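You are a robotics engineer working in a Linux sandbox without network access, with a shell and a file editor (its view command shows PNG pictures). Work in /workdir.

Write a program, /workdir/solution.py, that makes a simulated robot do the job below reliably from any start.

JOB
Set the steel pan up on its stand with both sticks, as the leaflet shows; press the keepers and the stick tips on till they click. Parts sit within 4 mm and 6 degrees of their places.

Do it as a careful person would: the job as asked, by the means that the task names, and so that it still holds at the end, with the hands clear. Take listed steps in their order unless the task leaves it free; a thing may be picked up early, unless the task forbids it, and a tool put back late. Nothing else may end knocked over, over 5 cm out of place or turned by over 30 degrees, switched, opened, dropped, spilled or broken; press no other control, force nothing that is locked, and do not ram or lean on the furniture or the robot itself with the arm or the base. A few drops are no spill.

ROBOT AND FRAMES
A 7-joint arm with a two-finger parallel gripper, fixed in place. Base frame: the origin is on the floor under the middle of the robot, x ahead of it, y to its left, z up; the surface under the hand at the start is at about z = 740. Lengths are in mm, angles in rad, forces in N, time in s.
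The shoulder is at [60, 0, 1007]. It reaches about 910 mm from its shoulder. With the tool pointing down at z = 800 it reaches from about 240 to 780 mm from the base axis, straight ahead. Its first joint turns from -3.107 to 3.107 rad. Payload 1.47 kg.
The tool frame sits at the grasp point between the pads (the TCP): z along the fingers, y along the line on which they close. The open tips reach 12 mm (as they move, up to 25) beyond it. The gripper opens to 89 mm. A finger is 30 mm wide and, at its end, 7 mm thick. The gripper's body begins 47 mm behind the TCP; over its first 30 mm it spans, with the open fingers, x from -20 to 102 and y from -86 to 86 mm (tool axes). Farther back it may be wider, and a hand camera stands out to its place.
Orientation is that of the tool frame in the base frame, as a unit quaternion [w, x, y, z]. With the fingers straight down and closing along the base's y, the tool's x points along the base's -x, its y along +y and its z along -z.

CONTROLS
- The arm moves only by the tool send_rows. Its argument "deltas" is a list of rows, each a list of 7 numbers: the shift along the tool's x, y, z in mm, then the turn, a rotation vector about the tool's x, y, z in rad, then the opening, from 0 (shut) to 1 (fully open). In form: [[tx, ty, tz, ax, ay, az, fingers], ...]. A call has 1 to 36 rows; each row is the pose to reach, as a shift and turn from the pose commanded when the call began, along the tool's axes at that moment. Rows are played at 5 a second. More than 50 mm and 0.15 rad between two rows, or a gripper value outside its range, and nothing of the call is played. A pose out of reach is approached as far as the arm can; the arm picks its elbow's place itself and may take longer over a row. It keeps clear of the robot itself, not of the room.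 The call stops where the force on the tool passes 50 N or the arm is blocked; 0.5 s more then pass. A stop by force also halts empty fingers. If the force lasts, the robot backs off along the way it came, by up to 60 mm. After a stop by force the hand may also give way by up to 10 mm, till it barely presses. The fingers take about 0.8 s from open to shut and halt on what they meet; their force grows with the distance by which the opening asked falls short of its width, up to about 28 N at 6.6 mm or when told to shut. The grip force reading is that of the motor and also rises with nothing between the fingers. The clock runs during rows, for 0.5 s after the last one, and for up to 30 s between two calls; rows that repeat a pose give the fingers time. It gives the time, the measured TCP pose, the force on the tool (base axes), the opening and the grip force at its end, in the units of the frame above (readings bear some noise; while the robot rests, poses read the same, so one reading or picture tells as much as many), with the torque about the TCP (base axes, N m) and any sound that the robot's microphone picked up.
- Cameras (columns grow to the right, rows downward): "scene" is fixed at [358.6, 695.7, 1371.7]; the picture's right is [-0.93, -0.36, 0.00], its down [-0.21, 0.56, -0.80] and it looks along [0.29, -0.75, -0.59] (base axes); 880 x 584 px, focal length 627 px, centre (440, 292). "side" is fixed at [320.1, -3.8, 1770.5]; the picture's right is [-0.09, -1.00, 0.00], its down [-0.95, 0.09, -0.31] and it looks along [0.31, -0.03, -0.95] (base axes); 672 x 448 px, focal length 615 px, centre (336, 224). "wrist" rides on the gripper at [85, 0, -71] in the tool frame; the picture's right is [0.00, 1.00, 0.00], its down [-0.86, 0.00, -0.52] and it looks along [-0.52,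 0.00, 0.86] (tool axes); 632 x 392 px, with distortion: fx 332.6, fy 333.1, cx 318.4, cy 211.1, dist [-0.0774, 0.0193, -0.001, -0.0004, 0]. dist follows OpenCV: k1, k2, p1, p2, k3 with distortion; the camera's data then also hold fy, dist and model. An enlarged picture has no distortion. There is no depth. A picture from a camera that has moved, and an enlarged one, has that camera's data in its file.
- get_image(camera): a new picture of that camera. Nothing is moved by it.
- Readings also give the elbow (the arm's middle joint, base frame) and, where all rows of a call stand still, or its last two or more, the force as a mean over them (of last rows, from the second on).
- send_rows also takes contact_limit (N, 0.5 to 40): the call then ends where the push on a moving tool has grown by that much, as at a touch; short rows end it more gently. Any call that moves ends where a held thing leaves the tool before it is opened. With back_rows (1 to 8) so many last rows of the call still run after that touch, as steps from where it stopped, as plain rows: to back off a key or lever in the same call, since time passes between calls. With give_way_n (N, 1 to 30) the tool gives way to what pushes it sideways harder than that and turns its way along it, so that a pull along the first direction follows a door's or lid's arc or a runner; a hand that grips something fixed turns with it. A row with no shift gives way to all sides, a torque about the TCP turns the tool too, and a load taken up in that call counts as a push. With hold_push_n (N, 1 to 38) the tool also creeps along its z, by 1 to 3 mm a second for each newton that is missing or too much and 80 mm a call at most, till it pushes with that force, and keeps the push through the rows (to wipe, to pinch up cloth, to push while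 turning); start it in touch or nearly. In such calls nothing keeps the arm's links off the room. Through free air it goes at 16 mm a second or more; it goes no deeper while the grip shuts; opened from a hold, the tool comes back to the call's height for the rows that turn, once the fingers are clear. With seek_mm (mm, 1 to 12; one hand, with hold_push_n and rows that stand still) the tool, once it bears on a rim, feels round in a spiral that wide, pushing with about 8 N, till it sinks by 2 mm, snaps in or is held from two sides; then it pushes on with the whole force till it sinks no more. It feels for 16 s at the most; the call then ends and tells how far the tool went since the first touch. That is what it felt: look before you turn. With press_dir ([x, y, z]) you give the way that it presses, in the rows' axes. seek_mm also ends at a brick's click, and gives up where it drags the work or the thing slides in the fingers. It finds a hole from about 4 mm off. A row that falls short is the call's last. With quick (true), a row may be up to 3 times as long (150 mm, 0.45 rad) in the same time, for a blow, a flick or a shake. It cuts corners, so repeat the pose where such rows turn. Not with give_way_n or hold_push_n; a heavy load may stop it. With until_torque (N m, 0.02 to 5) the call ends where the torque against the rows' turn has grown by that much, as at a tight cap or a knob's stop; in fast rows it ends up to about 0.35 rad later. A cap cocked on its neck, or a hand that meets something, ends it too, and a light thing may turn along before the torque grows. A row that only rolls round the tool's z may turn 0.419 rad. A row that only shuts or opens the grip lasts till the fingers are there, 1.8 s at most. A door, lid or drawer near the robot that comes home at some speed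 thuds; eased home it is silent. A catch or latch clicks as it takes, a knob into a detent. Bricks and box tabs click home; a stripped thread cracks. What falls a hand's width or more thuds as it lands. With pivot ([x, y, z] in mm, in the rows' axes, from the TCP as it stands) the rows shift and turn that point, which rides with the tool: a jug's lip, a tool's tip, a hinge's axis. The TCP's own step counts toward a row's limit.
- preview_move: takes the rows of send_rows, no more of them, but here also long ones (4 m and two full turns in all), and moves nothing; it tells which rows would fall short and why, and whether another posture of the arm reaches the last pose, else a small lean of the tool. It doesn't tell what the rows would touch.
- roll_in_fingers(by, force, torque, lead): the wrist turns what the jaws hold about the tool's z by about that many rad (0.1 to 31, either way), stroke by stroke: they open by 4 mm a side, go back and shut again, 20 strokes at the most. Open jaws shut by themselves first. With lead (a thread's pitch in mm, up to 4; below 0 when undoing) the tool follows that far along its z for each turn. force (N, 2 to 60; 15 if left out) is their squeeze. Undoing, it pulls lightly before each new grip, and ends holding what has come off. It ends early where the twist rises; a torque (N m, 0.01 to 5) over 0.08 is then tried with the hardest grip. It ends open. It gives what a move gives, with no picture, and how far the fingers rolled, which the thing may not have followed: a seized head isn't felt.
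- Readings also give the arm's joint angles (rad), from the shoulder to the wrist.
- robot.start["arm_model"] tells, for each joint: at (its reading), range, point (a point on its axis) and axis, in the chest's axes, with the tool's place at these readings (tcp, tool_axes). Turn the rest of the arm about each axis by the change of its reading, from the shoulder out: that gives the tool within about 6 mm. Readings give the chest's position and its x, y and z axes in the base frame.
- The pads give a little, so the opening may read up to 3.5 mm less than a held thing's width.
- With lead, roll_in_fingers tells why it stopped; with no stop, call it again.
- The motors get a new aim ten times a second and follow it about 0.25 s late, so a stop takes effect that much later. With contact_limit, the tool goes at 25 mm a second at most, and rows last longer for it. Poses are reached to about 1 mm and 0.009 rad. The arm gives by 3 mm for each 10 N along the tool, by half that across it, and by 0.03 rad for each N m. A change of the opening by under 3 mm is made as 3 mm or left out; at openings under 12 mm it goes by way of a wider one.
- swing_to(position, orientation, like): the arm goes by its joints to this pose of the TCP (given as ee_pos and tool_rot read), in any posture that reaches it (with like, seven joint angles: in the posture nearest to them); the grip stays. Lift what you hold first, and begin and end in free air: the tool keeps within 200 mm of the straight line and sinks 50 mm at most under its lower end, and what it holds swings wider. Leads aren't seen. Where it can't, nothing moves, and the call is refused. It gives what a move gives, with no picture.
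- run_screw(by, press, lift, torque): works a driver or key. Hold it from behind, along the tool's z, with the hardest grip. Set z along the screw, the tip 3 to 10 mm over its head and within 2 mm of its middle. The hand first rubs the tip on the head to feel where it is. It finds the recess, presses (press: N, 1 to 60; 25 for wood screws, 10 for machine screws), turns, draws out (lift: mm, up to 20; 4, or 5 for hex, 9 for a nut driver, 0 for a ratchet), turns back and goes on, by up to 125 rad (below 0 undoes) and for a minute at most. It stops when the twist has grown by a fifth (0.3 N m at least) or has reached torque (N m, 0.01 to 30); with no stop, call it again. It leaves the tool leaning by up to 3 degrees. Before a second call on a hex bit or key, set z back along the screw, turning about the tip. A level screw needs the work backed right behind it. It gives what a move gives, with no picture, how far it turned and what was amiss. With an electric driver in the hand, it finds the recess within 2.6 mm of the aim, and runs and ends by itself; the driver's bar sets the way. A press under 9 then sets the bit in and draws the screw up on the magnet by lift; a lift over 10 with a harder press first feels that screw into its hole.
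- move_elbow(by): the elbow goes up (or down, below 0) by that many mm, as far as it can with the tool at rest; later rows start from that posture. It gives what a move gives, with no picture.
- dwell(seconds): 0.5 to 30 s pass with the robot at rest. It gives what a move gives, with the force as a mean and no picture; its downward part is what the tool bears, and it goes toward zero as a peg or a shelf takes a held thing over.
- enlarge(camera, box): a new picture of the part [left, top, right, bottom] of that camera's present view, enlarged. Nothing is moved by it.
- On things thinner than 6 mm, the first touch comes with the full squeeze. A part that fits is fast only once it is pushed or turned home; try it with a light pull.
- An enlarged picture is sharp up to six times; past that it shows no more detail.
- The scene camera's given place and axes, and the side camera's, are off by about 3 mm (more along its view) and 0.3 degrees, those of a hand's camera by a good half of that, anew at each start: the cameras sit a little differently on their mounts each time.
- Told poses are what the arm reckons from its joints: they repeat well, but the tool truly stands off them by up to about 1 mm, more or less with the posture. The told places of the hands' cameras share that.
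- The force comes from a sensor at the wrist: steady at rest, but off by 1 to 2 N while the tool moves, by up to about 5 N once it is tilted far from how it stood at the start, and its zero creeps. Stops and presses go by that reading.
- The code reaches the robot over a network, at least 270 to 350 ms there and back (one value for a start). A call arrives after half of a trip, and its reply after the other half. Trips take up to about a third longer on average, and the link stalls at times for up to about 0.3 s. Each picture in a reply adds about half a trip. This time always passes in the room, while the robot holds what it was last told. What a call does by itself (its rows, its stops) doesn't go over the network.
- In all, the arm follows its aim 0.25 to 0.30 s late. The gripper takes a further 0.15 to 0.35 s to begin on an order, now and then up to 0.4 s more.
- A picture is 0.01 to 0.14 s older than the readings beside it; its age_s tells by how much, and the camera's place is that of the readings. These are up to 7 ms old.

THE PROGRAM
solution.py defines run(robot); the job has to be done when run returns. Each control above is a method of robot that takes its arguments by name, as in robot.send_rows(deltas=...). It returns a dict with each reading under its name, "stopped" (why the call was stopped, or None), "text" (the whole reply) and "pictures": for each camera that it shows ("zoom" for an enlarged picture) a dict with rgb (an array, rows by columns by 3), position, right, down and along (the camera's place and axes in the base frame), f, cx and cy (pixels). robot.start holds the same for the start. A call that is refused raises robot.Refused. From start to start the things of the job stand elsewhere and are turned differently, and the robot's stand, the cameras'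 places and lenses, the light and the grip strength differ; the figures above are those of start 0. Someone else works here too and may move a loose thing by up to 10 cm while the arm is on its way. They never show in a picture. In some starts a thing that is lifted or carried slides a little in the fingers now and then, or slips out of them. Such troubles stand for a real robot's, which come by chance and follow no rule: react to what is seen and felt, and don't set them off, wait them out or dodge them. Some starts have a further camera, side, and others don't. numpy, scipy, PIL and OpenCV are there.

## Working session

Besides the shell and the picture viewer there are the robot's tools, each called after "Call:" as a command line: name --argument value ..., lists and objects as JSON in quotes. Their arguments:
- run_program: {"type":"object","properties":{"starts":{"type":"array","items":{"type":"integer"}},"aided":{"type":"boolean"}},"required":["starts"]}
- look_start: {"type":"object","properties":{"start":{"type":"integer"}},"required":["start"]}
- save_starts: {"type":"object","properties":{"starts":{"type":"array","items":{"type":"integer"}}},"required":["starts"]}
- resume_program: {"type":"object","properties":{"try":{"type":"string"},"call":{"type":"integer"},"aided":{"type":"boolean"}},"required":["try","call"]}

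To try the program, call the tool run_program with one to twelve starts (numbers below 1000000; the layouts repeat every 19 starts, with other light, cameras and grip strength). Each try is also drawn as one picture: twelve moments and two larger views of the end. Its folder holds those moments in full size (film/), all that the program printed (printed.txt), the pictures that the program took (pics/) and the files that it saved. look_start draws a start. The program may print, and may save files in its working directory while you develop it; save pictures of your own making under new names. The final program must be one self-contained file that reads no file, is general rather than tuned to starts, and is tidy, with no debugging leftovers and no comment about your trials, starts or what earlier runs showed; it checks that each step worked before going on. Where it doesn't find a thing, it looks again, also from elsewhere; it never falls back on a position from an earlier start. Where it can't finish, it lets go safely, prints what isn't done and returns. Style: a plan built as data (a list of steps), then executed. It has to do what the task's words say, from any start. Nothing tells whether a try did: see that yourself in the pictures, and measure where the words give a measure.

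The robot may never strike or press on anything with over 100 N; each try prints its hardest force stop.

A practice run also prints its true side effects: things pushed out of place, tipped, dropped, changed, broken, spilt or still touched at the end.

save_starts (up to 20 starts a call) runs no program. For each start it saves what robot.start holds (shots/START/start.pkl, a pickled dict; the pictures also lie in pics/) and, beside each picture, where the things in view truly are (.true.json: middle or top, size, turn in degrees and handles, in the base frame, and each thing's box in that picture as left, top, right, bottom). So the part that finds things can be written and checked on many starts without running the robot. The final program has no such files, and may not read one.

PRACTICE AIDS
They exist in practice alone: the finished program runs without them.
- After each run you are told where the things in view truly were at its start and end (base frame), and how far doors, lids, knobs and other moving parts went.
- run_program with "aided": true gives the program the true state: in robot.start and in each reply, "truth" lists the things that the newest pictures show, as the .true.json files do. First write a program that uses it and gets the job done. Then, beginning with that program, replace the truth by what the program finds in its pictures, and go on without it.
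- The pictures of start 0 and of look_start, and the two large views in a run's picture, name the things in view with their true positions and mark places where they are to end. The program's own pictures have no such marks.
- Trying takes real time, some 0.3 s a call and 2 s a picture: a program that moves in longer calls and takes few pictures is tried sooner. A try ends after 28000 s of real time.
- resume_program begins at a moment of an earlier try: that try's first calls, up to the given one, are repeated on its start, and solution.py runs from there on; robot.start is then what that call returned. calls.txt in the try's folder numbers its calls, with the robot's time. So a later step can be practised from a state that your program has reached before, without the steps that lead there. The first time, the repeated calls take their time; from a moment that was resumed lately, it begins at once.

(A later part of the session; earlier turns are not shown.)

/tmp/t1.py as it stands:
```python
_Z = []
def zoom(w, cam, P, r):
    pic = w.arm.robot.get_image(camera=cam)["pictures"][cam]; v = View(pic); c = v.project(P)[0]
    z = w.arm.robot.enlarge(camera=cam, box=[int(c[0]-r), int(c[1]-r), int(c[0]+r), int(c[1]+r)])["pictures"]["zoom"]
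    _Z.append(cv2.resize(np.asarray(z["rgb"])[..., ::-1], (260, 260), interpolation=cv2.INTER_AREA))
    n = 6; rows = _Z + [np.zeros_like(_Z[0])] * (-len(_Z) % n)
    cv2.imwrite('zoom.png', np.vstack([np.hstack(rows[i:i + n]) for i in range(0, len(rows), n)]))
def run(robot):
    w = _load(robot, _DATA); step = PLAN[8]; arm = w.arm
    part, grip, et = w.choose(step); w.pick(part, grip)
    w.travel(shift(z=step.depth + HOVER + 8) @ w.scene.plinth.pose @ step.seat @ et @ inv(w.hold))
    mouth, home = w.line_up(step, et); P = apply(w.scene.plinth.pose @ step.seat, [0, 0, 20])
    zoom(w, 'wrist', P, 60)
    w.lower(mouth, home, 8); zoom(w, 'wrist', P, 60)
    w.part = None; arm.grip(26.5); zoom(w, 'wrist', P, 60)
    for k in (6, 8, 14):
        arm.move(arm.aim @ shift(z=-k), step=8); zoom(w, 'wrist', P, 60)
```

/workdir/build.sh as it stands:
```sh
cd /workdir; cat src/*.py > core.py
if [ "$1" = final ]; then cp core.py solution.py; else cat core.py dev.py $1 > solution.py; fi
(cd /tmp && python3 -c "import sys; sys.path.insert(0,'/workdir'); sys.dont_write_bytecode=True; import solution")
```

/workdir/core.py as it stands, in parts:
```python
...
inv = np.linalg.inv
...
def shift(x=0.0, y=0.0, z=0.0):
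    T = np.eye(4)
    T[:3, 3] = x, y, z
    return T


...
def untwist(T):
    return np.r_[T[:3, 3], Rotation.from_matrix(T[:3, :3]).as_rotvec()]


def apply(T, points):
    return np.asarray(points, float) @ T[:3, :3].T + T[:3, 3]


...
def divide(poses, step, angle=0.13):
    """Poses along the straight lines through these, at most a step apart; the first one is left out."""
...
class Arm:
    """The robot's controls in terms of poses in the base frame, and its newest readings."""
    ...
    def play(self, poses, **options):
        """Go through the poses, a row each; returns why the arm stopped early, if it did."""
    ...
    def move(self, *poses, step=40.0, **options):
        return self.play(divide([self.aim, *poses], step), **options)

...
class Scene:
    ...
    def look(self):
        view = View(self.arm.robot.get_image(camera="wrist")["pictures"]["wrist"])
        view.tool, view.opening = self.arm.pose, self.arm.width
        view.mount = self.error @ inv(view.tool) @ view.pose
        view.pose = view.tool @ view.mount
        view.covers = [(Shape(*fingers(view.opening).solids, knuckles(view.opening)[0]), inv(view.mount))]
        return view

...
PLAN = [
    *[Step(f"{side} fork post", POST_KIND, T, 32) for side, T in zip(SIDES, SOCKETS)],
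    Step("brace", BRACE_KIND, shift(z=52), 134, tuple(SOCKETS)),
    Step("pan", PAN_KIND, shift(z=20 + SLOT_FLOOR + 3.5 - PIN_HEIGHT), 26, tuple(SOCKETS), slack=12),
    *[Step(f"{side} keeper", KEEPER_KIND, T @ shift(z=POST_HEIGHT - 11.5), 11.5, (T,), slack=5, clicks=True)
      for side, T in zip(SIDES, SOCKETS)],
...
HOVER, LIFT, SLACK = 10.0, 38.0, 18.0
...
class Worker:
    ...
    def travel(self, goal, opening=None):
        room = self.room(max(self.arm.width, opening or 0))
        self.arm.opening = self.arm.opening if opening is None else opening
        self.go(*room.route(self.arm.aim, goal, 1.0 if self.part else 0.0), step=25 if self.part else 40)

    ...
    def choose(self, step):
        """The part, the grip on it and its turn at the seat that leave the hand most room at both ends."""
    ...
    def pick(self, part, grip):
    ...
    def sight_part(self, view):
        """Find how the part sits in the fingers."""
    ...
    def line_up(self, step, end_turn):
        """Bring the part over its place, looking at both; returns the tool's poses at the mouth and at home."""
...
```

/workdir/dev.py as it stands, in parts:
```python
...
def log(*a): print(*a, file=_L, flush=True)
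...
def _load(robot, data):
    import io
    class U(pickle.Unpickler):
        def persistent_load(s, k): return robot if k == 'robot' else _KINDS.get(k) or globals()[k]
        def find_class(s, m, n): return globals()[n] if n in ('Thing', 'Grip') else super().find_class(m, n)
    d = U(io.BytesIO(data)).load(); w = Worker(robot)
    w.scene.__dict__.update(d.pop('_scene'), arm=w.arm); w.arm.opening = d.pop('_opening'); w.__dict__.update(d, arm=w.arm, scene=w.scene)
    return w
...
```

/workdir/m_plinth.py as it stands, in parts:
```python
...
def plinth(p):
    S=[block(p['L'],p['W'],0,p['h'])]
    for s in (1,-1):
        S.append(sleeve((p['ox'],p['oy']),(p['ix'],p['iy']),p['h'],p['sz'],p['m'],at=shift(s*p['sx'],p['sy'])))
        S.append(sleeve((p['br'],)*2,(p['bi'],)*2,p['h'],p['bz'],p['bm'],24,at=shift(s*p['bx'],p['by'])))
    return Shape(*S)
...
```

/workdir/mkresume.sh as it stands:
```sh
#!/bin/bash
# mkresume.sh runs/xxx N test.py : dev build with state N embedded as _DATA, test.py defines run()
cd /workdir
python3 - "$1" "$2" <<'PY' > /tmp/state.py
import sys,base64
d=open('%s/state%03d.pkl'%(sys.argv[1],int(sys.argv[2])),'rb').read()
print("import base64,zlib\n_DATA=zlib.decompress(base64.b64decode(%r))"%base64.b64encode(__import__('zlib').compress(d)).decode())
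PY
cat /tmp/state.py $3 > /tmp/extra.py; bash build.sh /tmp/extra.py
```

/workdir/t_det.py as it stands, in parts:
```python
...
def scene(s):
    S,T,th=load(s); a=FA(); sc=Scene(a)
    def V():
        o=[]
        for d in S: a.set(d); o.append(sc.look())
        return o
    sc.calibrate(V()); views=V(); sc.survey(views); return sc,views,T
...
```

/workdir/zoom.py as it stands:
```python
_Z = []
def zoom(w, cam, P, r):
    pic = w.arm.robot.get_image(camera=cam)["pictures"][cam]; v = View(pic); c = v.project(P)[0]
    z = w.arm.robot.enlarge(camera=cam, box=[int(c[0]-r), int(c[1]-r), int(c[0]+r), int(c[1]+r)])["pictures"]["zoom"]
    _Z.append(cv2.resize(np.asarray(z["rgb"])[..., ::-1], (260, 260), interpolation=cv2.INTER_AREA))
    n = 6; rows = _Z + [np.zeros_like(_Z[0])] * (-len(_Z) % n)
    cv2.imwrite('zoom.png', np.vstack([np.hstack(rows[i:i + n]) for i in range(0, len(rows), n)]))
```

```bash
cd /workdir && cat zoom.py - > /tmp/t1.py <<'EOF'
def run(robot):
    w = _load(robot, _DATA); arm = w.arm
    og = Arm.grip
    for step, ask in ((PLAN[8], 17.3), (PLAN[9], 15.5)):
        Arm.grip = lambda s, o: og(s, ask if o == 15.5 else o)
        part, grip, et = w.choose(step); w.pick(part, grip); log('R ask', ask, 'width', arm.width, arm.joints if hasattr(arm, 'joints') else '')
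        w.travel(shift(z=step.depth + HOVER + 8) @ w.scene.plinth.pose @ step.seat @ et @ inv(w.hold))
        h0 = w.hold; v = w.scene.look(); w.sight_part(v); log('R fit', untwist(w.hold @ inv(h0))); w.hold = h0
        w.sight_part = lambda v: setattr(w.part, 'pose', v.tool @ w.hold)
        mouth, home = w.line_up(step, et); P = apply(w.scene.plinth.pose @ step.seat, [0, 0, 20]); del w.sight_part
        for z in range(18, -16, -3):
            arm.play(divide([arm.aim, shift(z=z) @ home], 1.5)); arm.aim = shift(z=z) @ home
            log('R', z, (arm.pose - home)[:3, 3], arm.force, arm.width, arm.clicked)
            if arm.force[2] > 17: break
        zoom(w, 'wrist', P, 60)
        arm.aim = arm.aim; arm.move(shift(z=-1) @ arm.pose)
        w.part = None; arm.grip(26.5); zoom(w, 'wrist', P, 60); part.seat = step.seat; part.pose = w.scene.plinth.pose @ step.seat
        arm.move(arm.aim @ shift(z=-50), step=8); zoom(w, 'wrist', P, 60)
EOF
bash mkresume.sh runs/016_start9 142 /tmp/t1.py
```

```text
(no output)
```

Call:
resume_program --try "016_start9" --call 142

```text
start 9: the program crashed; ended at 359 s after 26 calls; force stops 0; side effects: pan tip1 is still touched; picture: runs/018_start9/film.png
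truly, at the start (base frame, mm): steel pan plinth middle [581.0, -59.0, 766.0], turned -71.0 degrees; yellow fork post middle [684.0, 369.0, 835.0], turned -84.0 degrees; pan stick middle [698.0, 245.0, 819.0], turned -84.0 degrees; yellow fork post middle [691.0, 310.0, 835.0], turned -84.0 degrees; pan stick middle [705.0, 191.0, 819.0], turned -84.0 degrees; green brace middle [769.0, -20.0, 746.0], turned -98.0 degrees; steel pan middle [578.0, -379.0, 791.0], turned 7.0 degrees; black keeper middle [528.0, 276.0, 748.0], turned -62.0 degrees; orange stick tip middle [586.0, 269.0, 750.0], turned -109.0 degrees; black keeper middle [472.0, 306.0, 748.0], turned -87.0 degrees; orange stick tip middle [521.0, 210.0, 750.0], turned -68.0 degrees
truly, at the end (base frame, mm): steel pan plinth middle [581.0, -59.0, 766.0], turned -71.0 degrees; yellow fork post middle [545.0, 47.0, 843.0], turned -71.0 degrees; pan stick middle [497.0, 69.0, 827.0], turned -116.0 degrees; yellow fork post middle [618.0, -165.0, 843.0], turned -71.0 degrees; pan stick middle [592.0, -212.0, 827.0], turned -58.0 degrees; green brace middle [581.0, -59.0, 798.0], turned 109.0 degrees; steel pan middle [581.0, -59.0, 869.0], turned 109.0 degrees; black keeper middle [545.0, 47.0, 923.0], turned 109.0 degrees; orange stick tip middle [586.0, 269.0, 750.0], turned -109.0 degrees; black keeper middle [618.0, -165.0, 923.0], turned 109.0 degrees; orange stick tip middle [593.0, -212.0, 901.0], turned -68.0 degrees; leaflet middle [950.0, -1.0, 873.0], turned -98.0 degrees
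Traceback (most recent call last):
  File "solution.py", line 1179, in run
    zoom(w, 'wrist', P, 60)
    ~~~~^^^^^^^^^^^^^^^^^^^
  File "solution.py", line 1161, in zoom
    z = w.arm.robot.enlarge(camera=cam, box=[int(c[0]-r), int(c[1]-r), int(c[0]+r), int(c[1]+r)])["pictures"]["zoom"]
        ~~~~~~~~~~~~~~~~~~~^^^^^^^^^^^^^^^^^^^^^^^^^^^^^^^^^^^^^^^^^^^^^^^^^^^^^^^^^^^^^^^^^^^^^^
  File "solution.py", line 1136, in f
    def f(*x, **k): _S['calls'] += 1; return a(*x, **k)
                                             ~^^^^^^^^^
Refused: 398 is not a number from 0 to 392
```

```bash
cd /workdir && grep -E "^R|heard" runs/018_start9/log.txt | cut -c1-130
```

```text
R ask 17.3 width 18.0 
R fit [-0.23 -0.19  1.32 -0.   -0.02 -0.  ]
R 18 [ 0.54  0.42 17.4 ] [ 0.3 -0.2  0.1] 18.8 False
R 15 [ 0.34  0.22 14.8 ] [0.3 0.3 0.2] 18.8 False
R 12 [ 0.64  0.02 12.8 ] [0.1 0.3 2.7] 18.8 False
R 9 [ 0.54 -0.18 11.9 ] [0.2 0.3 4.9] 18.8 False
R 6 [ 0.74 -0.08  8.4 ] [0.3 0.3 4.8] 18.8 False
R 3 [ 0.94 -0.18  4.9 ] [0.2 0.2 4.6] 18.4 False
R 0 [ 1.14 -0.18  3.4 ] [0.4 0.1 6.7] 18.4 False
R -3 [ 1.14 -0.48  0.6 ] [ 0.3 -0.1  6.7] 18.4 False
R -6 [ 0.44 -0.38 -3.5 ] [0.3 0.1 4.9] 18.4 False
R -9 [ 0.64 -0.18 -6.2 ] [0.2 0.2 4.7] 18.4 False
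R -12 [ 1.14  0.22 -9.6 ] [0.5 0.1 5.4] 18.0 False
R -15 [  0.64   0.02 -13.1 ] [0.3 0.1 4.4] 18.0 False
```

```bash
cd /workdir && sed -i 's/c = v.project(P)\[0\]/c = np.clip(v.project(P)[0], r, v.size - r)/' zoom.py && cat zoom.py - > tiptest.py <<'EOF'
def trial(w, step, ask, tight, top=22):
    arm = w.arm; og = Arm.grip
    Arm.grip = lambda s, o: og(s, ask if o == 15.5 else o)
    part, grip, et = w.choose(step); w.pick(part, grip); Arm.grip = og; log('R ask', ask, 'then', tight, 'width', arm.width)
    w.travel(shift(z=step.depth + HOVER + 8) @ w.scene.plinth.pose @ step.seat @ et @ inv(w.hold))
    w.sight_part = lambda v: setattr(w.part, 'pose', v.tool @ w.hold)
    mouth, home = w.line_up(step, et); P = apply(w.scene.plinth.pose @ step.seat, [0, 0, 20]); del w.sight_part
    out = []
    for z in range(20, -30, -3):
        arm.play(divide([arm.aim, shift(z=z) @ home], 1.5)); arm.aim = shift(z=z) @ home
        out.append('%.1f:%.1fN w%.1f%s' % ((arm.pose - home)[2, 3], arm.force[2], arm.width, ' SNAP' * arm.clicked))
        if tight is not None and arm.force[2] > 2:
            arm.grip(tight); arm.aim = shift(z=z) @ home; tight = None; out.append('tight %.1fN w%.1f' % (arm.force[2], arm.width))
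        if arm.force[2] > top or arm.pose[2, 3] < home[2, 3] - 5: break
    log('R', ' | '.join(out))
    zoom(w, 'wrist', P, 60)
    arm.move(shift(z=-1) @ arm.pose)
    w.part = None; arm.grip(26.5); zoom(w, 'wrist', P, 60); part.seat = step.seat; part.pose = w.scene.plinth.pose @ step.seat
    arm.move(arm.aim @ shift(z=-50), step=8); zoom(w, 'wrist', P, 60); arm.clicked = False
    return part
EOF
cat tiptest.py - > /tmp/t1.py <<'EOF'
def run(robot):
    w = _load(robot, _DATA)
    trial(w, PLAN[8], 16.5, 0); trial(w, PLAN[9], 15.5, None)
EOF
bash mkresume.sh runs/016_start9 142 /tmp/t1.py
```

```text
(no output)
```

Call:
resume_program --try "016_start9" --call 142

```text
start 9: the program ran to its end; ended at 419 s after 68 calls; force stops 0; side effects: none; picture: runs/019_start9/film.png
truly, at the start (base frame, mm): steel pan plinth middle [581.0, -59.0, 766.0], turned -71.0 degrees; yellow fork post middle [684.0, 369.0, 835.0], turned -84.0 degrees; pan stick middle [698.0, 245.0, 819.0], turned -84.0 degrees; yellow fork post middle [691.0, 310.0, 835.0], turned -84.0 degrees; pan stick middle [705.0, 191.0, 819.0], turned -84.0 degrees; green brace middle [769.0, -20.0, 746.0], turned -98.0 degrees; steel pan middle [578.0, -379.0, 791.0], turned 7.0 degrees; black keeper middle [528.0, 276.0, 748.0], turned -62.0 degrees; orange stick tip middle [586.0, 269.0, 750.0], turned -109.0 degrees; black keeper middle [472.0, 306.0, 748.0], turned -87.0 degrees; orange stick tip middle [521.0, 210.0, 750.0], turned -68.0 degrees
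truly, at the end (base frame, mm): steel pan plinth middle [581.0, -59.0, 766.0], turned -71.0 degrees; yellow fork post middle [545.0, 47.0, 843.0], turned -71.0 degrees; pan stick middle [497.0, 69.0, 827.0], turned -117.0 degrees; yellow fork post middle [618.0, -165.0, 843.0], turned -71.0 degrees; pan stick middle [593.0, -211.0, 827.0], turned -61.0 degrees; green brace middle [581.0, -59.0, 798.0], turned 109.0 degrees; steel pan middle [581.0, -59.0, 869.0], turned 109.0 degrees; black keeper middle [545.0, 47.0, 923.0], turned 109.0 degrees; orange stick tip middle [497.0, 69.0, 889.0], turned 176.0 degrees; black keeper middle [618.0, -165.0, 923.0], turned 109.0 degrees; post holder middle [695.0, 280.0, 758.0], turned -84.0 degrees
```

```bash
cd /workdir && grep -E "^R|heard" runs/019_start9/log.txt | cut -c1-400
```

```text
R ask 16.5 then 0 width 18.0
  mv 359s [595.3, -213.1, 905.3] F [0.4, 0.1, 18.0] M [0.08, 0.2, 0.01] w 18.8 26.1  ['heard: snap']
R 19.6:0.2N w18.8 | 16.8:0.2N w18.8 | 13.6:0.1N w18.8 | 12.2:2.9N w18.8 | tight 2.9N w18.8 | 11.0:6.1N w18.8 | 10.0:8.3N w18.8 | 5.3:6.0N w18.8 | 5.2:9.0N w18.8 | 5.0:12.5N w18.8 | 4.2:15.8N w18.8 | 3.9:18.2N w18.8 | -1.7:18.0N w18.8 SNAP | -1.7:18.9N w18.8 SNAP | -2.3:22.0N w18.8 SNAP | -4.6:22.4N w18.8 SNAP
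R ask 15.5 then None width 17.2
  mv 411s [497.9, 68.9, 899.4] F [-1.1, -0.3, 12.3] M [-0.02, -0.06, 0.0] w 18.8 12.0  ['heard: snap']
R 20.1:0.2N w18.8 | 16.4:0.3N w18.8 | 13.5:0.5N w18.8 | 12.0:3.0N w18.8 | 10.6:5.3N w18.8 | 6.8:4.1N w18.8 | 6.2:7.6N w18.8 | 5.1:10.1N w18.8 | 2.5:10.8N w18.8 | 2.1:13.5N w18.8 | -2.7:11.8N w18.8 | -7.6:12.3N w18.8 SNAP
```

```bash
cd /workdir && ls && wc -l src/*.py && cat build.sh && cat src/10_geom.py
```

```text
base.py
build.sh
core.py
dbg.py
dev.py
m_fing.py
m_pan.py
m_plinth.py
m_rest.py
mkresume.sh
mont.py
pics
reach.py
runs
shots
solution.py
src
start0
summ.sh
surv.py
t_det.py
t_plan.py
tiptest.py
tri.py
v
zoom.py
  208 src/10_geom.py
  118 src/20_fit.py
   88 src/30_parts.py
   71 src/40_arm.py
  202 src/50_scene.py
   93 src/60_paths.py
  273 src/70_job.py
 1053 total
cd /workdir; cat src/*.py > core.py
if [ "$1" = final ]; then cp core.py solution.py; else cat core.py dev.py $1 > solution.py; fi
(cd /tmp && python3 -c "import sys; sys.path.insert(0,'/workdir'); sys.dont_write_bytecode=True; import solution")
from dataclasses import dataclass
from functools import cached_property

import cv2
import numpy as np
from scipy.ndimage import gaussian_filter1d, maximum_filter1d
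from scipy.spatial.transform import Rotation

DEG = np.pi / 180
UP = np.array([0.0, 0.0, 1.0])
inv = np.linalg.inv


# ---------------------------------------------------------------- poses (4 x 4, mm)

def shift(x=0.0, y=0.0, z=0.0):
    T = np.eye(4)
    T[:3, 3] = x, y, z
    return T


def turn(x=0.0, y=0.0, z=0.0):
    T = np.eye(4)
    T[:3, :3] = Rotation.from_rotvec([x, y, z]).as_matrix()
    return T


def twist(v):
    """The pose given by a shift and a rotation vector."""
    return shift(*v[:3]) @ turn(*v[3:6])


def untwist(T):
    return np.r_[T[:3, 3], Rotation.from_matrix(T[:3, :3]).as_rotvec()]


def apply(T, points):
    return np.asarray(points, float) @ T[:3, :3].T + T[:3, 3]


def heading(T):
    return np.arctan2(T[1, 0], T[0, 0])


def wrap(angle, period=2 * np.pi):
    return (angle + period / 2) % period - period / 2


def hand(head=0.0, tilt=0.0):
    """Fingers down, the camera towards the heading, then tilted to point that way."""
    return turn(z=head) @ turn(y=-tilt) @ turn(x=np.pi)


# ---------------------------------------------------------------- shapes

class Solid:
    """A body swept through rings (half x, half y, z), square or round, as a mesh."""

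    def __init__(self, rings, sides=4, at=np.eye(4), corner=0.0):
        if corner:
            a = (np.arange(4)[:, None] + np.linspace(0.01, 0.99, 5)).ravel() * np.pi / 2
            arc, radius = np.c_[np.cos(a), np.sin(a)], corner / np.array(rings[1][:2])
            unit, sides = np.sign(arc) * (1 - radius) + arc * radius, len(a)
        elif sides == 4:
            unit = np.array([[1, 1], [-1, 1], [-1, -1], [1, -1]], float)
        else:
            a = np.arange(sides) * 2 * np.pi / sides
            unit = np.c_[np.cos(a), np.sin(a)]
        rings = np.array(rings, float)
        local = np.concatenate([np.c_[unit * r[:2], np.full(sides, r[2])] for r in rings])
        self.points = apply(at, local)
        self.at = at
        self.low, self.high = local.min(0), local.max(0)
        i = np.arange((len(rings) - 1) * sides)
        nxt = i - i % sides + (i + 1) % sides
        self.quads = np.c_[i, nxt, nxt + sides, i + sides]
        closed = np.allclose(rings[0], rings[-1])
        first = 0 if closed else sides
        self.edges = np.r_[np.c_[i, nxt, i, (i - sides) % len(i)][first:], np.c_[nxt, nxt + sides, i, nxt]]


def block(hx, hy, z0, z1, bevel=0.0, sides=4, at=np.eye(4), corner=0.0):
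    top = [(hx, hy, z1 - bevel), (hx - bevel, hy - bevel, z1)] if bevel else [(hx, hy, z1)]
    return Solid([(0, 0, z0), (hx, hy, z0), *top, (0, 0, z1)], sides, at, corner)


def sleeve(outer, inner, z0, z1, mouth, sides=4, at=np.eye(4)):
    """A wall round a hole whose upper rim is bevelled by mouth."""
    flare = (inner[0] + mouth, inner[1] + mouth)
    return Solid([(*outer, z0), (*outer, z1), (*flare, z1), (*inner, z1 - mouth), (*inner, z0), (*outer, z0)],
                 sides, at)


class Shape:
    """Some solids taken as one rigid thing."""

    def __init__(self, *solids):
        self.solids = solids
        v0 = np.cumsum([0] + [len(s.points) for s in solids])
        f0 = np.cumsum([0] + [len(s.quads) for s in solids])
        self.points = P = np.concatenate([s.points for s in solids])
        self.quads = Q = np.concatenate([s.quads + v for s, v in zip(solids, v0)])
        edges = np.concatenate([s.edges + [v, v, f, f] for s, v, f in zip(solids, v0, f0)])
        normals = np.cross(P[Q[:, 2]] - P[Q[:, 0]], P[Q[:, 3]] - P[Q[:, 1]])
        self.normals = normals / np.linalg.norm(normals, axis=1, keepdims=True)
        self.edges = edges
        self.crease = np.sum(self.normals[edges[:, 2]] * self.normals[edges[:, 3]], 1) < np.cos(32 * DEG)
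        self.triangles = np.r_[Q[:, :3], Q[:, [0, 2, 3]]]

    @cached_property
    def skin(self):
        """Points all over the surface, and the same points a little inside it."""
        spacing = np.clip(np.ptp(self.points, axis=0).max() / 12, 3, 7)
        points, normals = [], []
        for (a, b, c, d), normal in zip(self.points[self.quads], self.normals):
            counts = [int(max(np.linalg.norm(p), np.linalg.norm(q)) / spacing) + 2
                      for p, q in ((b - a, c - d), (d - a, c - b))]
            u, v = [g.reshape(-1, 1) for g in np.meshgrid(*[np.linspace(0, 1, n) for n in counts])]
            points.append((a + (b - a) * u) * (1 - v) + (d + (c - d) * u) * v)
            normals.append(np.tile(normal, (len(u), 1)))
        points, normals = np.concatenate(points), np.concatenate(normals)
        keep = np.unique(np.floor(points / spacing * 1.3), axis=0, return_index=True)[1]
        return points[keep], points[keep] - 1.5 * normals[keep]

    def hides(self, T, points):
        """Which of the points lie behind this shape; T and the points are in a camera's frame."""
        A, B, C = apply(T, self.points)[self.triangles].transpose(1, 0, 2)
        duals = np.stack([np.cross(B, C), np.cross(C, A), np.cross(A, B)])
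        volume = np.sum(A * duals[0], 1)
        facing = volume < -1e-3
        weights = (duals[:, facing] / volume[facing, None]) @ points.T
        nearer = weights.sum(0) > 1 + 0.6 / np.linalg.norm(points, axis=1)
        return ((weights.min(0) >= 0) & nearer).any(0)


# ---------------------------------------------------------------- pictures

TINTS = {"table": (0.0, 0.0), "grey": (0.32, 0.02), "wood": (0.57, -0.36), "yellow": (0.57, -1.0),
         "green": (-0.33, -0.3), "orange": (0.95, -0.68), "red": (1.25, -0.05), "blue": (-0.4, 0.45)}
COLOURS = [*TINTS, "black", "unseen"]


def codes(colours):
    return [COLOURS.index(colour) for colour in colours]


class View:
    """A picture with its camera's pose and lens."""

    def __init__(self, picture):
        self.rgb = np.asarray(picture["rgb"], np.float32)
        self.size = np.array(self.rgb.shape[1::-1])
        self.pose = shift(*picture["position"])
        axes = np.c_[picture["right"], picture["down"], picture["along"]]
        self.pose[:3, :3] = Rotation.from_matrix(axes).as_matrix()
        self.focal = np.array([picture["f"], picture.get("fy", picture["f"])], float)
        self.centre = np.array([picture["cx"], picture["cy"]], float) - 0.5
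        self.dist = np.array(picture.get("dist", np.zeros(5)), float)
        self.covers = []

    def pixels(self, points):
        """Where points given in the camera's frame show."""
        x, y = np.clip(points[:, :2] / np.maximum(points[:, 2:], 1.0), -3, 3).T
        k1, k2, p1, p2, k3 = self.dist
        r = x * x + y * y
        gain = 1 + r * (k1 + r * (k2 + r * k3))
        bent = np.c_[x * gain + 2 * p1 * x * y + p2 * (r + 2 * x * x), y * gain + 2 * p2 * x * y + p1 * (r + 2 * y * y)]
        return bent * self.focal + self.centre

    def project(self, points):
        return self.pixels(apply(inv(self.pose), np.atleast_2d(points)))

    def on_plane(self, pixels, z):
        """The points at height z that show at these pixels."""
        flat = (np.atleast_2d(pixels) - self.centre) / self.focal
        flat = cv2.undistortPoints(flat[:, None].astype(float), np.eye(3), self.dist)[:, 0]
        rays = np.c_[flat, np.ones(len(flat))] @ self.pose[:3, :3].T
        return self.pose[:3, 3] + rays * ((z - self.pose[2, 3]) / np.minimum(rays[:, 2:], -1e-3))

    def inside(self, pixels, margin=0):
        return ((pixels >= margin) & (pixels <= self.size - 1 - margin)).all(1)

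    @cached_property
    def labels(self):
        """The colour of each pixel, judged against the table's so that the light doesn't matter."""
        light = np.log(cv2.blur(self.rgb, (3, 3)) + 6)
        tint = np.dstack([light[..., 0] - light[..., 1], light[..., 2] - light[..., 1], light.max(2)])
        teal = (tint[..., 0] < -0.14) & (tint[..., 1] > -0.28)
        tint -= np.median(tint[teal], 0) if teal.any() else 0
        labels = np.argmin([np.hypot(tint[..., 0] - a, tint[..., 1] - b) for a, b in TINTS.values()], 0)
        labels[(labels == COLOURS.index("grey")) & (tint[..., 2] < -0.35)] = COLOURS.index("black")
        for shape, T in self.covers:
            labels[self.mask(shape, T, 3)] = COLOURS.index("unseen")
        return labels

    def mask(self, shape, T, grow):
        """The pixels that a shape covers; T is its pose in the camera's frame."""
        mask = np.zeros(self.rgb.shape[:2], np.uint8)
        for quad in self.pixels(apply(T, shape.points))[shape.quads]:
            cv2.fillConvexPoly(mask, np.rint(quad).astype(np.int32), 1)
        return cv2.dilate(mask, np.ones((2 * grow + 1,) * 2, np.uint8)) > 0

    def labels_at(self, points, labels=None):
        pixels = np.rint(self.project(points)).astype(int)
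        seen = self.inside(pixels)
        found = np.full(len(pixels), COLOURS.index("unseen"))
        found[seen] = (self.labels if labels is None else labels)[pixels[seen, 1], pixels[seen, 0]]
        return found
```

```bash
cd /workdir && cat src/20_fit.py src/30_parts.py
```

```text
# ---------------------------------------------------------------- fitting shapes to the edges in pictures

class Trace:
    """The visible edges of a shape in one view, cut into pieces, and the picture's edges across each piece."""

    def __init__(self, view, shape, T, reach, others=()):
        self.view = view
        points = apply(T, shape.points)
        front = np.sum((shape.normals @ T[:3, :3].T) * points[shape.quads[:, 0]], 1) < 0
        a, b = front[shape.edges[:, 2]], front[shape.edges[:, 3]]
        drawn = (a != b) | (a & shape.crease)
        ends, outline = shape.edges[drawn, :2], (a != b)[drawn]
        pixels = view.pixels(points)
        length = np.linalg.norm(pixels[ends[:, 1]] - pixels[ends[:, 0]], axis=1)
        count = np.where(length > 1.5, np.clip(np.ceil(length / 12), 1, 80), 0).astype(int)
        edge = np.repeat(np.arange(len(ends)), count)
        share = (np.arange(len(edge)) - np.repeat(np.cumsum(count) - count, count) + 0.5) / count[edge]
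        start, run = points[ends[edge, 0]], points[ends[edge, 1]] - points[ends[edge, 0]]
        middle = start + run * share[:, None]
        at = view.pixels(middle)
        seen = view.inside(at, 4) & (middle[:, 2] > 20)
        for cover, place in [(shape, T), *view.covers, *others]:
            seen[seen] = ~cover.hides(place, middle[seen])
        edge, middle, self.at = edge[seen], middle[seen], at[seen]
        along = view.pixels(middle + run[seen] * 0.5 / count[edge, None]) - self.at
        half = np.linalg.norm(along, axis=1)
        self.across = np.c_[along[:, 1], -along[:, 0]] / np.maximum(half, 1e-6)[:, None]
        self.weight = np.minimum(half / 6, 1)
        self.outline = outline[edge]
        self.points = apply(inv(T), middle)
        self.ends, self.share = ends[edge], share[seen]
        self.scale = view.focal[0] / middle[:, 2]
        self.span = int(np.clip(reach * np.median(self.scale), 4, 60)) + 3 if len(edge) else 4
        self.steps = np.arange(-self.span, self.span + 1.0)
        self.peaks = np.zeros((len(edge), len(self.steps)))
        self.places = self.peaks + self.steps
        if len(edge):
            self.scan(along)

    def scan(self, along):
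        """Find how strong the picture's edges are across each piece, and where they lie to a part of a pixel."""
        grid = self.at[:, None] + self.steps[:, None] * self.across[:, None]
        lines = [(grid + along[:, None] * t).astype(np.float32) for t in np.linspace(-0.8, 0.8, 7)]
        colour = np.mean([cv2.remap(self.view.rgb, line, None, cv2.INTER_LINEAR, borderMode=cv2.BORDER_REPLICATE)
                          for line in lines], 0)
        slope = gaussian_filter1d(np.sqrt(colour + 8), 0.8, axis=1, order=1, mode="nearest")
        slope = np.linalg.norm(slope, axis=2)
        before, after = np.roll(slope, 1, 1), np.roll(slope, -1, 1)
        peak = (slope > before) & (slope >= after)
        peak[:, [0, -1]] = False
        self.places += peak * 0.5 * (before - after) / np.minimum(before - 2 * slope + after, -1e-9)
        self.peaks = peak * slope ** 2 / (slope ** 2 + 0.25 ** 2)

    def offsets(self, T):
        return np.sum((self.view.pixels(apply(T, self.points)) - self.at) * self.across, 1)


def solve(traces, slopes, x, sigma, search):
    """The change of the parameters x that lays the traces best on the pictures' edges."""
    span = max(t.span for t in traces)

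    def stack(name):
        return np.concatenate([np.pad(getattr(t, name), [(0, 0), (span - t.span,) * 2]) for t in traces])

    peaks, places = stack("peaks"), stack("places")
    weight = np.concatenate([t.weight for t in traces])
    scale = np.concatenate([t.scale for t in traces])
    J = slopes * sigma
    rows = np.arange(len(J))[:, None]
    fine = np.maximum(0.7, 0.2 * scale)[:, None]

    def pull(step, width):
        miss = places - (J @ step)[:, None]
        belief = peaks * np.exp(-0.5 * (miss / width) ** 2)
        total = belief.sum(1)
        return (belief * places).sum(1) / (total + 1e-9), belief.max(1), total / (total + 0.15)

    def refine(step, widths):
        for width in widths:
            target, _, trust = pull(step, fine * width)
            w = weight * trust / (2 * fine[:, 0] * width) ** 2
            step = np.linalg.solve((J.T * w) @ J + np.eye(len(x)), (J.T * w) @ target - x / sigma)
        return step

    def merit(step):
        return weight @ pull(step, fine * 1.3)[1] - 0.5 * np.sum((step + x / sigma) ** 2)

    steps = [refine(np.zeros(len(x)), (2, 1.4, 1, 1))]
    if search:
        blur = max(1.0, span / 12)
        table = gaussian_filter1d(maximum_filter1d(peaks, int(2 * blur) | 1, axis=1), blur, axis=1)
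        table[:, [0, -1]] = 0
        draws = np.random.default_rng(0).normal(size=(len(x), 3000)) * np.linspace(0.2, 1.2, 3000)
        score = weight @ table[rows, np.clip(np.rint(J @ draws).astype(int) + span, 0, 2 * span)]
        steps += [refine(draws[:, k], (4, 3, 2, 1.4, 1, 1)) for k in np.argsort(-score)[:6]]
    step = max(steps, key=merit)
    return step * sigma, pull(step, fine * 2)[1]


def align(items, place, sigma, reach, rounds=3):
    """Fit parameters of spread sigma; place(x) gives the pose of each (view, shape, others) in its camera's frame.

    Returns the parameters, the share of the outlines that the pictures bear out, and how much outline was seen."""
    sigma = np.asarray(sigma, float)
    x = np.zeros(len(sigma))
    for k in range(rounds):
        traces = [Trace(view, shape, T, reach if k == 0 else reach / 3, others)
                  for (view, shape, others), T in zip(items, place(x))]
        weight = np.concatenate([t.weight * t.outline for t in traces])
        if weight.sum() < 2:
            return x, 0.0, 0.0
        slopes = np.array([np.concatenate([t.offsets(T) for t, T in zip(traces, place(x + d))]) / d.sum()
                           for d in np.diag(sigma * 0.02)]).T
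        step, support = solve(traces, slopes, x, sigma, k == 0)
        x = x + step
    return x, weight @ (support > 0.3) / weight.sum(), weight.sum()


# ---------------------------------------------------------------- the parts (origin: middle of the underside)

def rod(radius, z0, z1, bevel=0.0, at=np.eye(4)):
    return block(radius, radius, z0, z1, bevel, 20, at)


SOCKETS = [shift(112, 0, 20), shift(-112, 0, 20)]
HOLDERS = [shift(148, -38, 20), shift(-148, -38, 20)]
HALVES = [turn(), turn(z=np.pi)]
POST_HEIGHT, STICK_HEIGHT, PIN_HEIGHT, SLOT_FLOOR = 166.0, 135.0, 86.0, 140.0

PLINTH = Shape(block(164.85, 57.7, 0, 19.2),
               *[sleeve((14, 19), (8.35, 13.35), 0, 32, 1.5, at=T) for T in SOCKETS],
               *[sleeve((10.4, 10.4), (5.4, 5.4), 0, 30, 1.6, 20, T) for T in HOLDERS])
RACK = Shape(block(110, 32, 0, 12))
POST = Shape(Solid([(0, 0, 0), (6.8, 11.8, 0), (8, 13, 1.2), (8, 13, SLOT_FLOOR), (0, 0, SLOT_FLOOR)]),
             *[Solid([(0, 0, SLOT_FLOOR), (8, 4.25, SLOT_FLOOR), (8, 4.25, 163.5), (6.7, 1.9, POST_HEIGHT),
                      (0, 0, POST_HEIGHT)], at=shift(y=y)) for y in (-8.75, 8.75)])
BRACE = Shape(block(96, 11.9, 0, 11.6), *[sleeve((16, 20), (8.8, 13.75), 0, 12, 1.5, at=T @ shift(112)) for T in HALVES])
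DRUM = Solid([(0, 0, 0), (90, 90, 0), (90, 90, 54.7), (90.9, 90.9, 55), (90.9, 90.9, 56), (89, 89, 58.3), (0, 0, 43)], 48)
PIN = [(0, 0, 92.7), (3.5, 3.5, 92.7), (3.5, 3.5, 123), (5.2, 5.2, 123), (6.7, 6.7, 124.5), (6.7, 6.7, 127), (0, 0, 127)]
PAN = Shape(DRUM, *[block(1.2, 12, 56, 102, at=T @ shift(91.5)) for T in HALVES],
            *[Solid(PIN, 12, T @ shift(z=PIN_HEIGHT) @ turn(y=np.pi / 2)) for T in HALVES])
KEEPER = Shape(block(11.4, 16.4, 0, 16.8))
STICK = Shape(Solid([(0, 0, 0), (3.8, 3.8, 0), (5, 5, 1.2), (5, 5, 133.8), (3.8, 3.8, STICK_HEIGHT),
                     (0, 0, STICK_HEIGHT)], 20))
TIP = Shape(Solid([(0, 0, 0), (9.5, 9.5, 0), (9.5, 9.5, 17.3), (7.1, 7.1, 19.7), (0, 0, 21)], 20))


def tip_depth(opening):
    """How far the fingers reach beyond the TCP."""
    return np.sqrt(55 ** 2 - (opening / 2 - 9) ** 2) - 29.85


def fingers(opening):
    solids = []
    for half in HALVES:
        at = half @ shift(0, opening / 2, tip_depth(opening)) @ turn(x=-np.pi / 2)
        solids += [block(14.7, 18.7, 0, 2, at=at @ shift(y=19.2), corner=2.75),
                   block(16, 19.5, 2, 7, at=at @ shift(y=19.5), corner=2.8),
                   block(7.5, 20, 7, 14, at=at @ shift(y=30.6))]
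    return Shape(*solids)


def knuckles(opening):
    return [block(14, opening / 2 + 23, -24, tip_depth(opening) - 38), block(14, min(86, opening / 2 + 48), -55, -24)]


HAND_BODY = [block(25, 54, -77, -47), block(38, 55, -150, -77), block(45, 45, -290, -150),
             block(12, 22, -125, -77, at=shift(-50)), block(34, 20, -104, -62, at=shift(74))]


@dataclass(eq=False)
class Kind:
    """A sort of thing: its looks, and the ways to hold it."""
    name: str
    shape: Shape
    colours: tuple
    turns: list                  # turns about its upright that leave it the same
    width: float = 0.0           # between the pads
    grips: list = ()             # tool poses in its own frame
    mark: tuple = ()             # points and their colours, which tell how it is turned
    soft: bool = False


ALL_ROUND = [turn(z=a * DEG) for a in range(0, 360, 15)]
METAL = ("grey", "black", "wood", "red")
PLINTH_KIND = Kind("plinth", PLINTH, ("black",), HALVES,
                   mark=(np.concatenate([s.points[20:60] for s in PLINTH.solids[3:]]), ("wood", "yellow", "orange")))
RACK_KIND = Kind("rack", RACK, ("wood", "yellow", "blue"), HALVES)
POST_KIND = Kind("fork post", POST, ("yellow",), HALVES, 16,
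                 [shift(z=148) @ hand(np.pi / 2, tilt * DEG) @ shift(z=-6) for tilt in range(0, 50, 7)])
BRACE_KIND = Kind("brace", BRACE, ("green",), HALVES, 24, [shift(25, 0, 30.5) @ hand(0, 27 * DEG)])
PAN_KIND = Kind("pan", PAN, METAL, HALVES, 2.4, [shift(-91.5, 20.7, 92.5) @ hand(-np.pi / 2)],
                (np.array([[x * side, 0, PIN_HEIGHT] for x in range(98, 127, 2) for side in (1, -1)]), METAL))
KEEPER_KIND = Kind("keeper", KEEPER, ("black",), HALVES, 33, [shift(z=27.5) @ hand()])
STICK_KIND = Kind("stick", STICK, ("wood", "blue"), ALL_ROUND, 10,
                  [shift(z=119) @ hand(0, tilt * DEG) @ shift(z=-6) for tilt in (0, 8, 16, 24)])
TIP_KIND = Kind("stick tip", TIP, ("orange",), ALL_ROUND, 19, [shift(z=28) @ hand()], soft=True)


@dataclass(eq=False)
class Thing:
    kind: Kind
    pose: np.ndarray
    seat: np.ndarray = None      # its place on the plinth, once it is mounted
```

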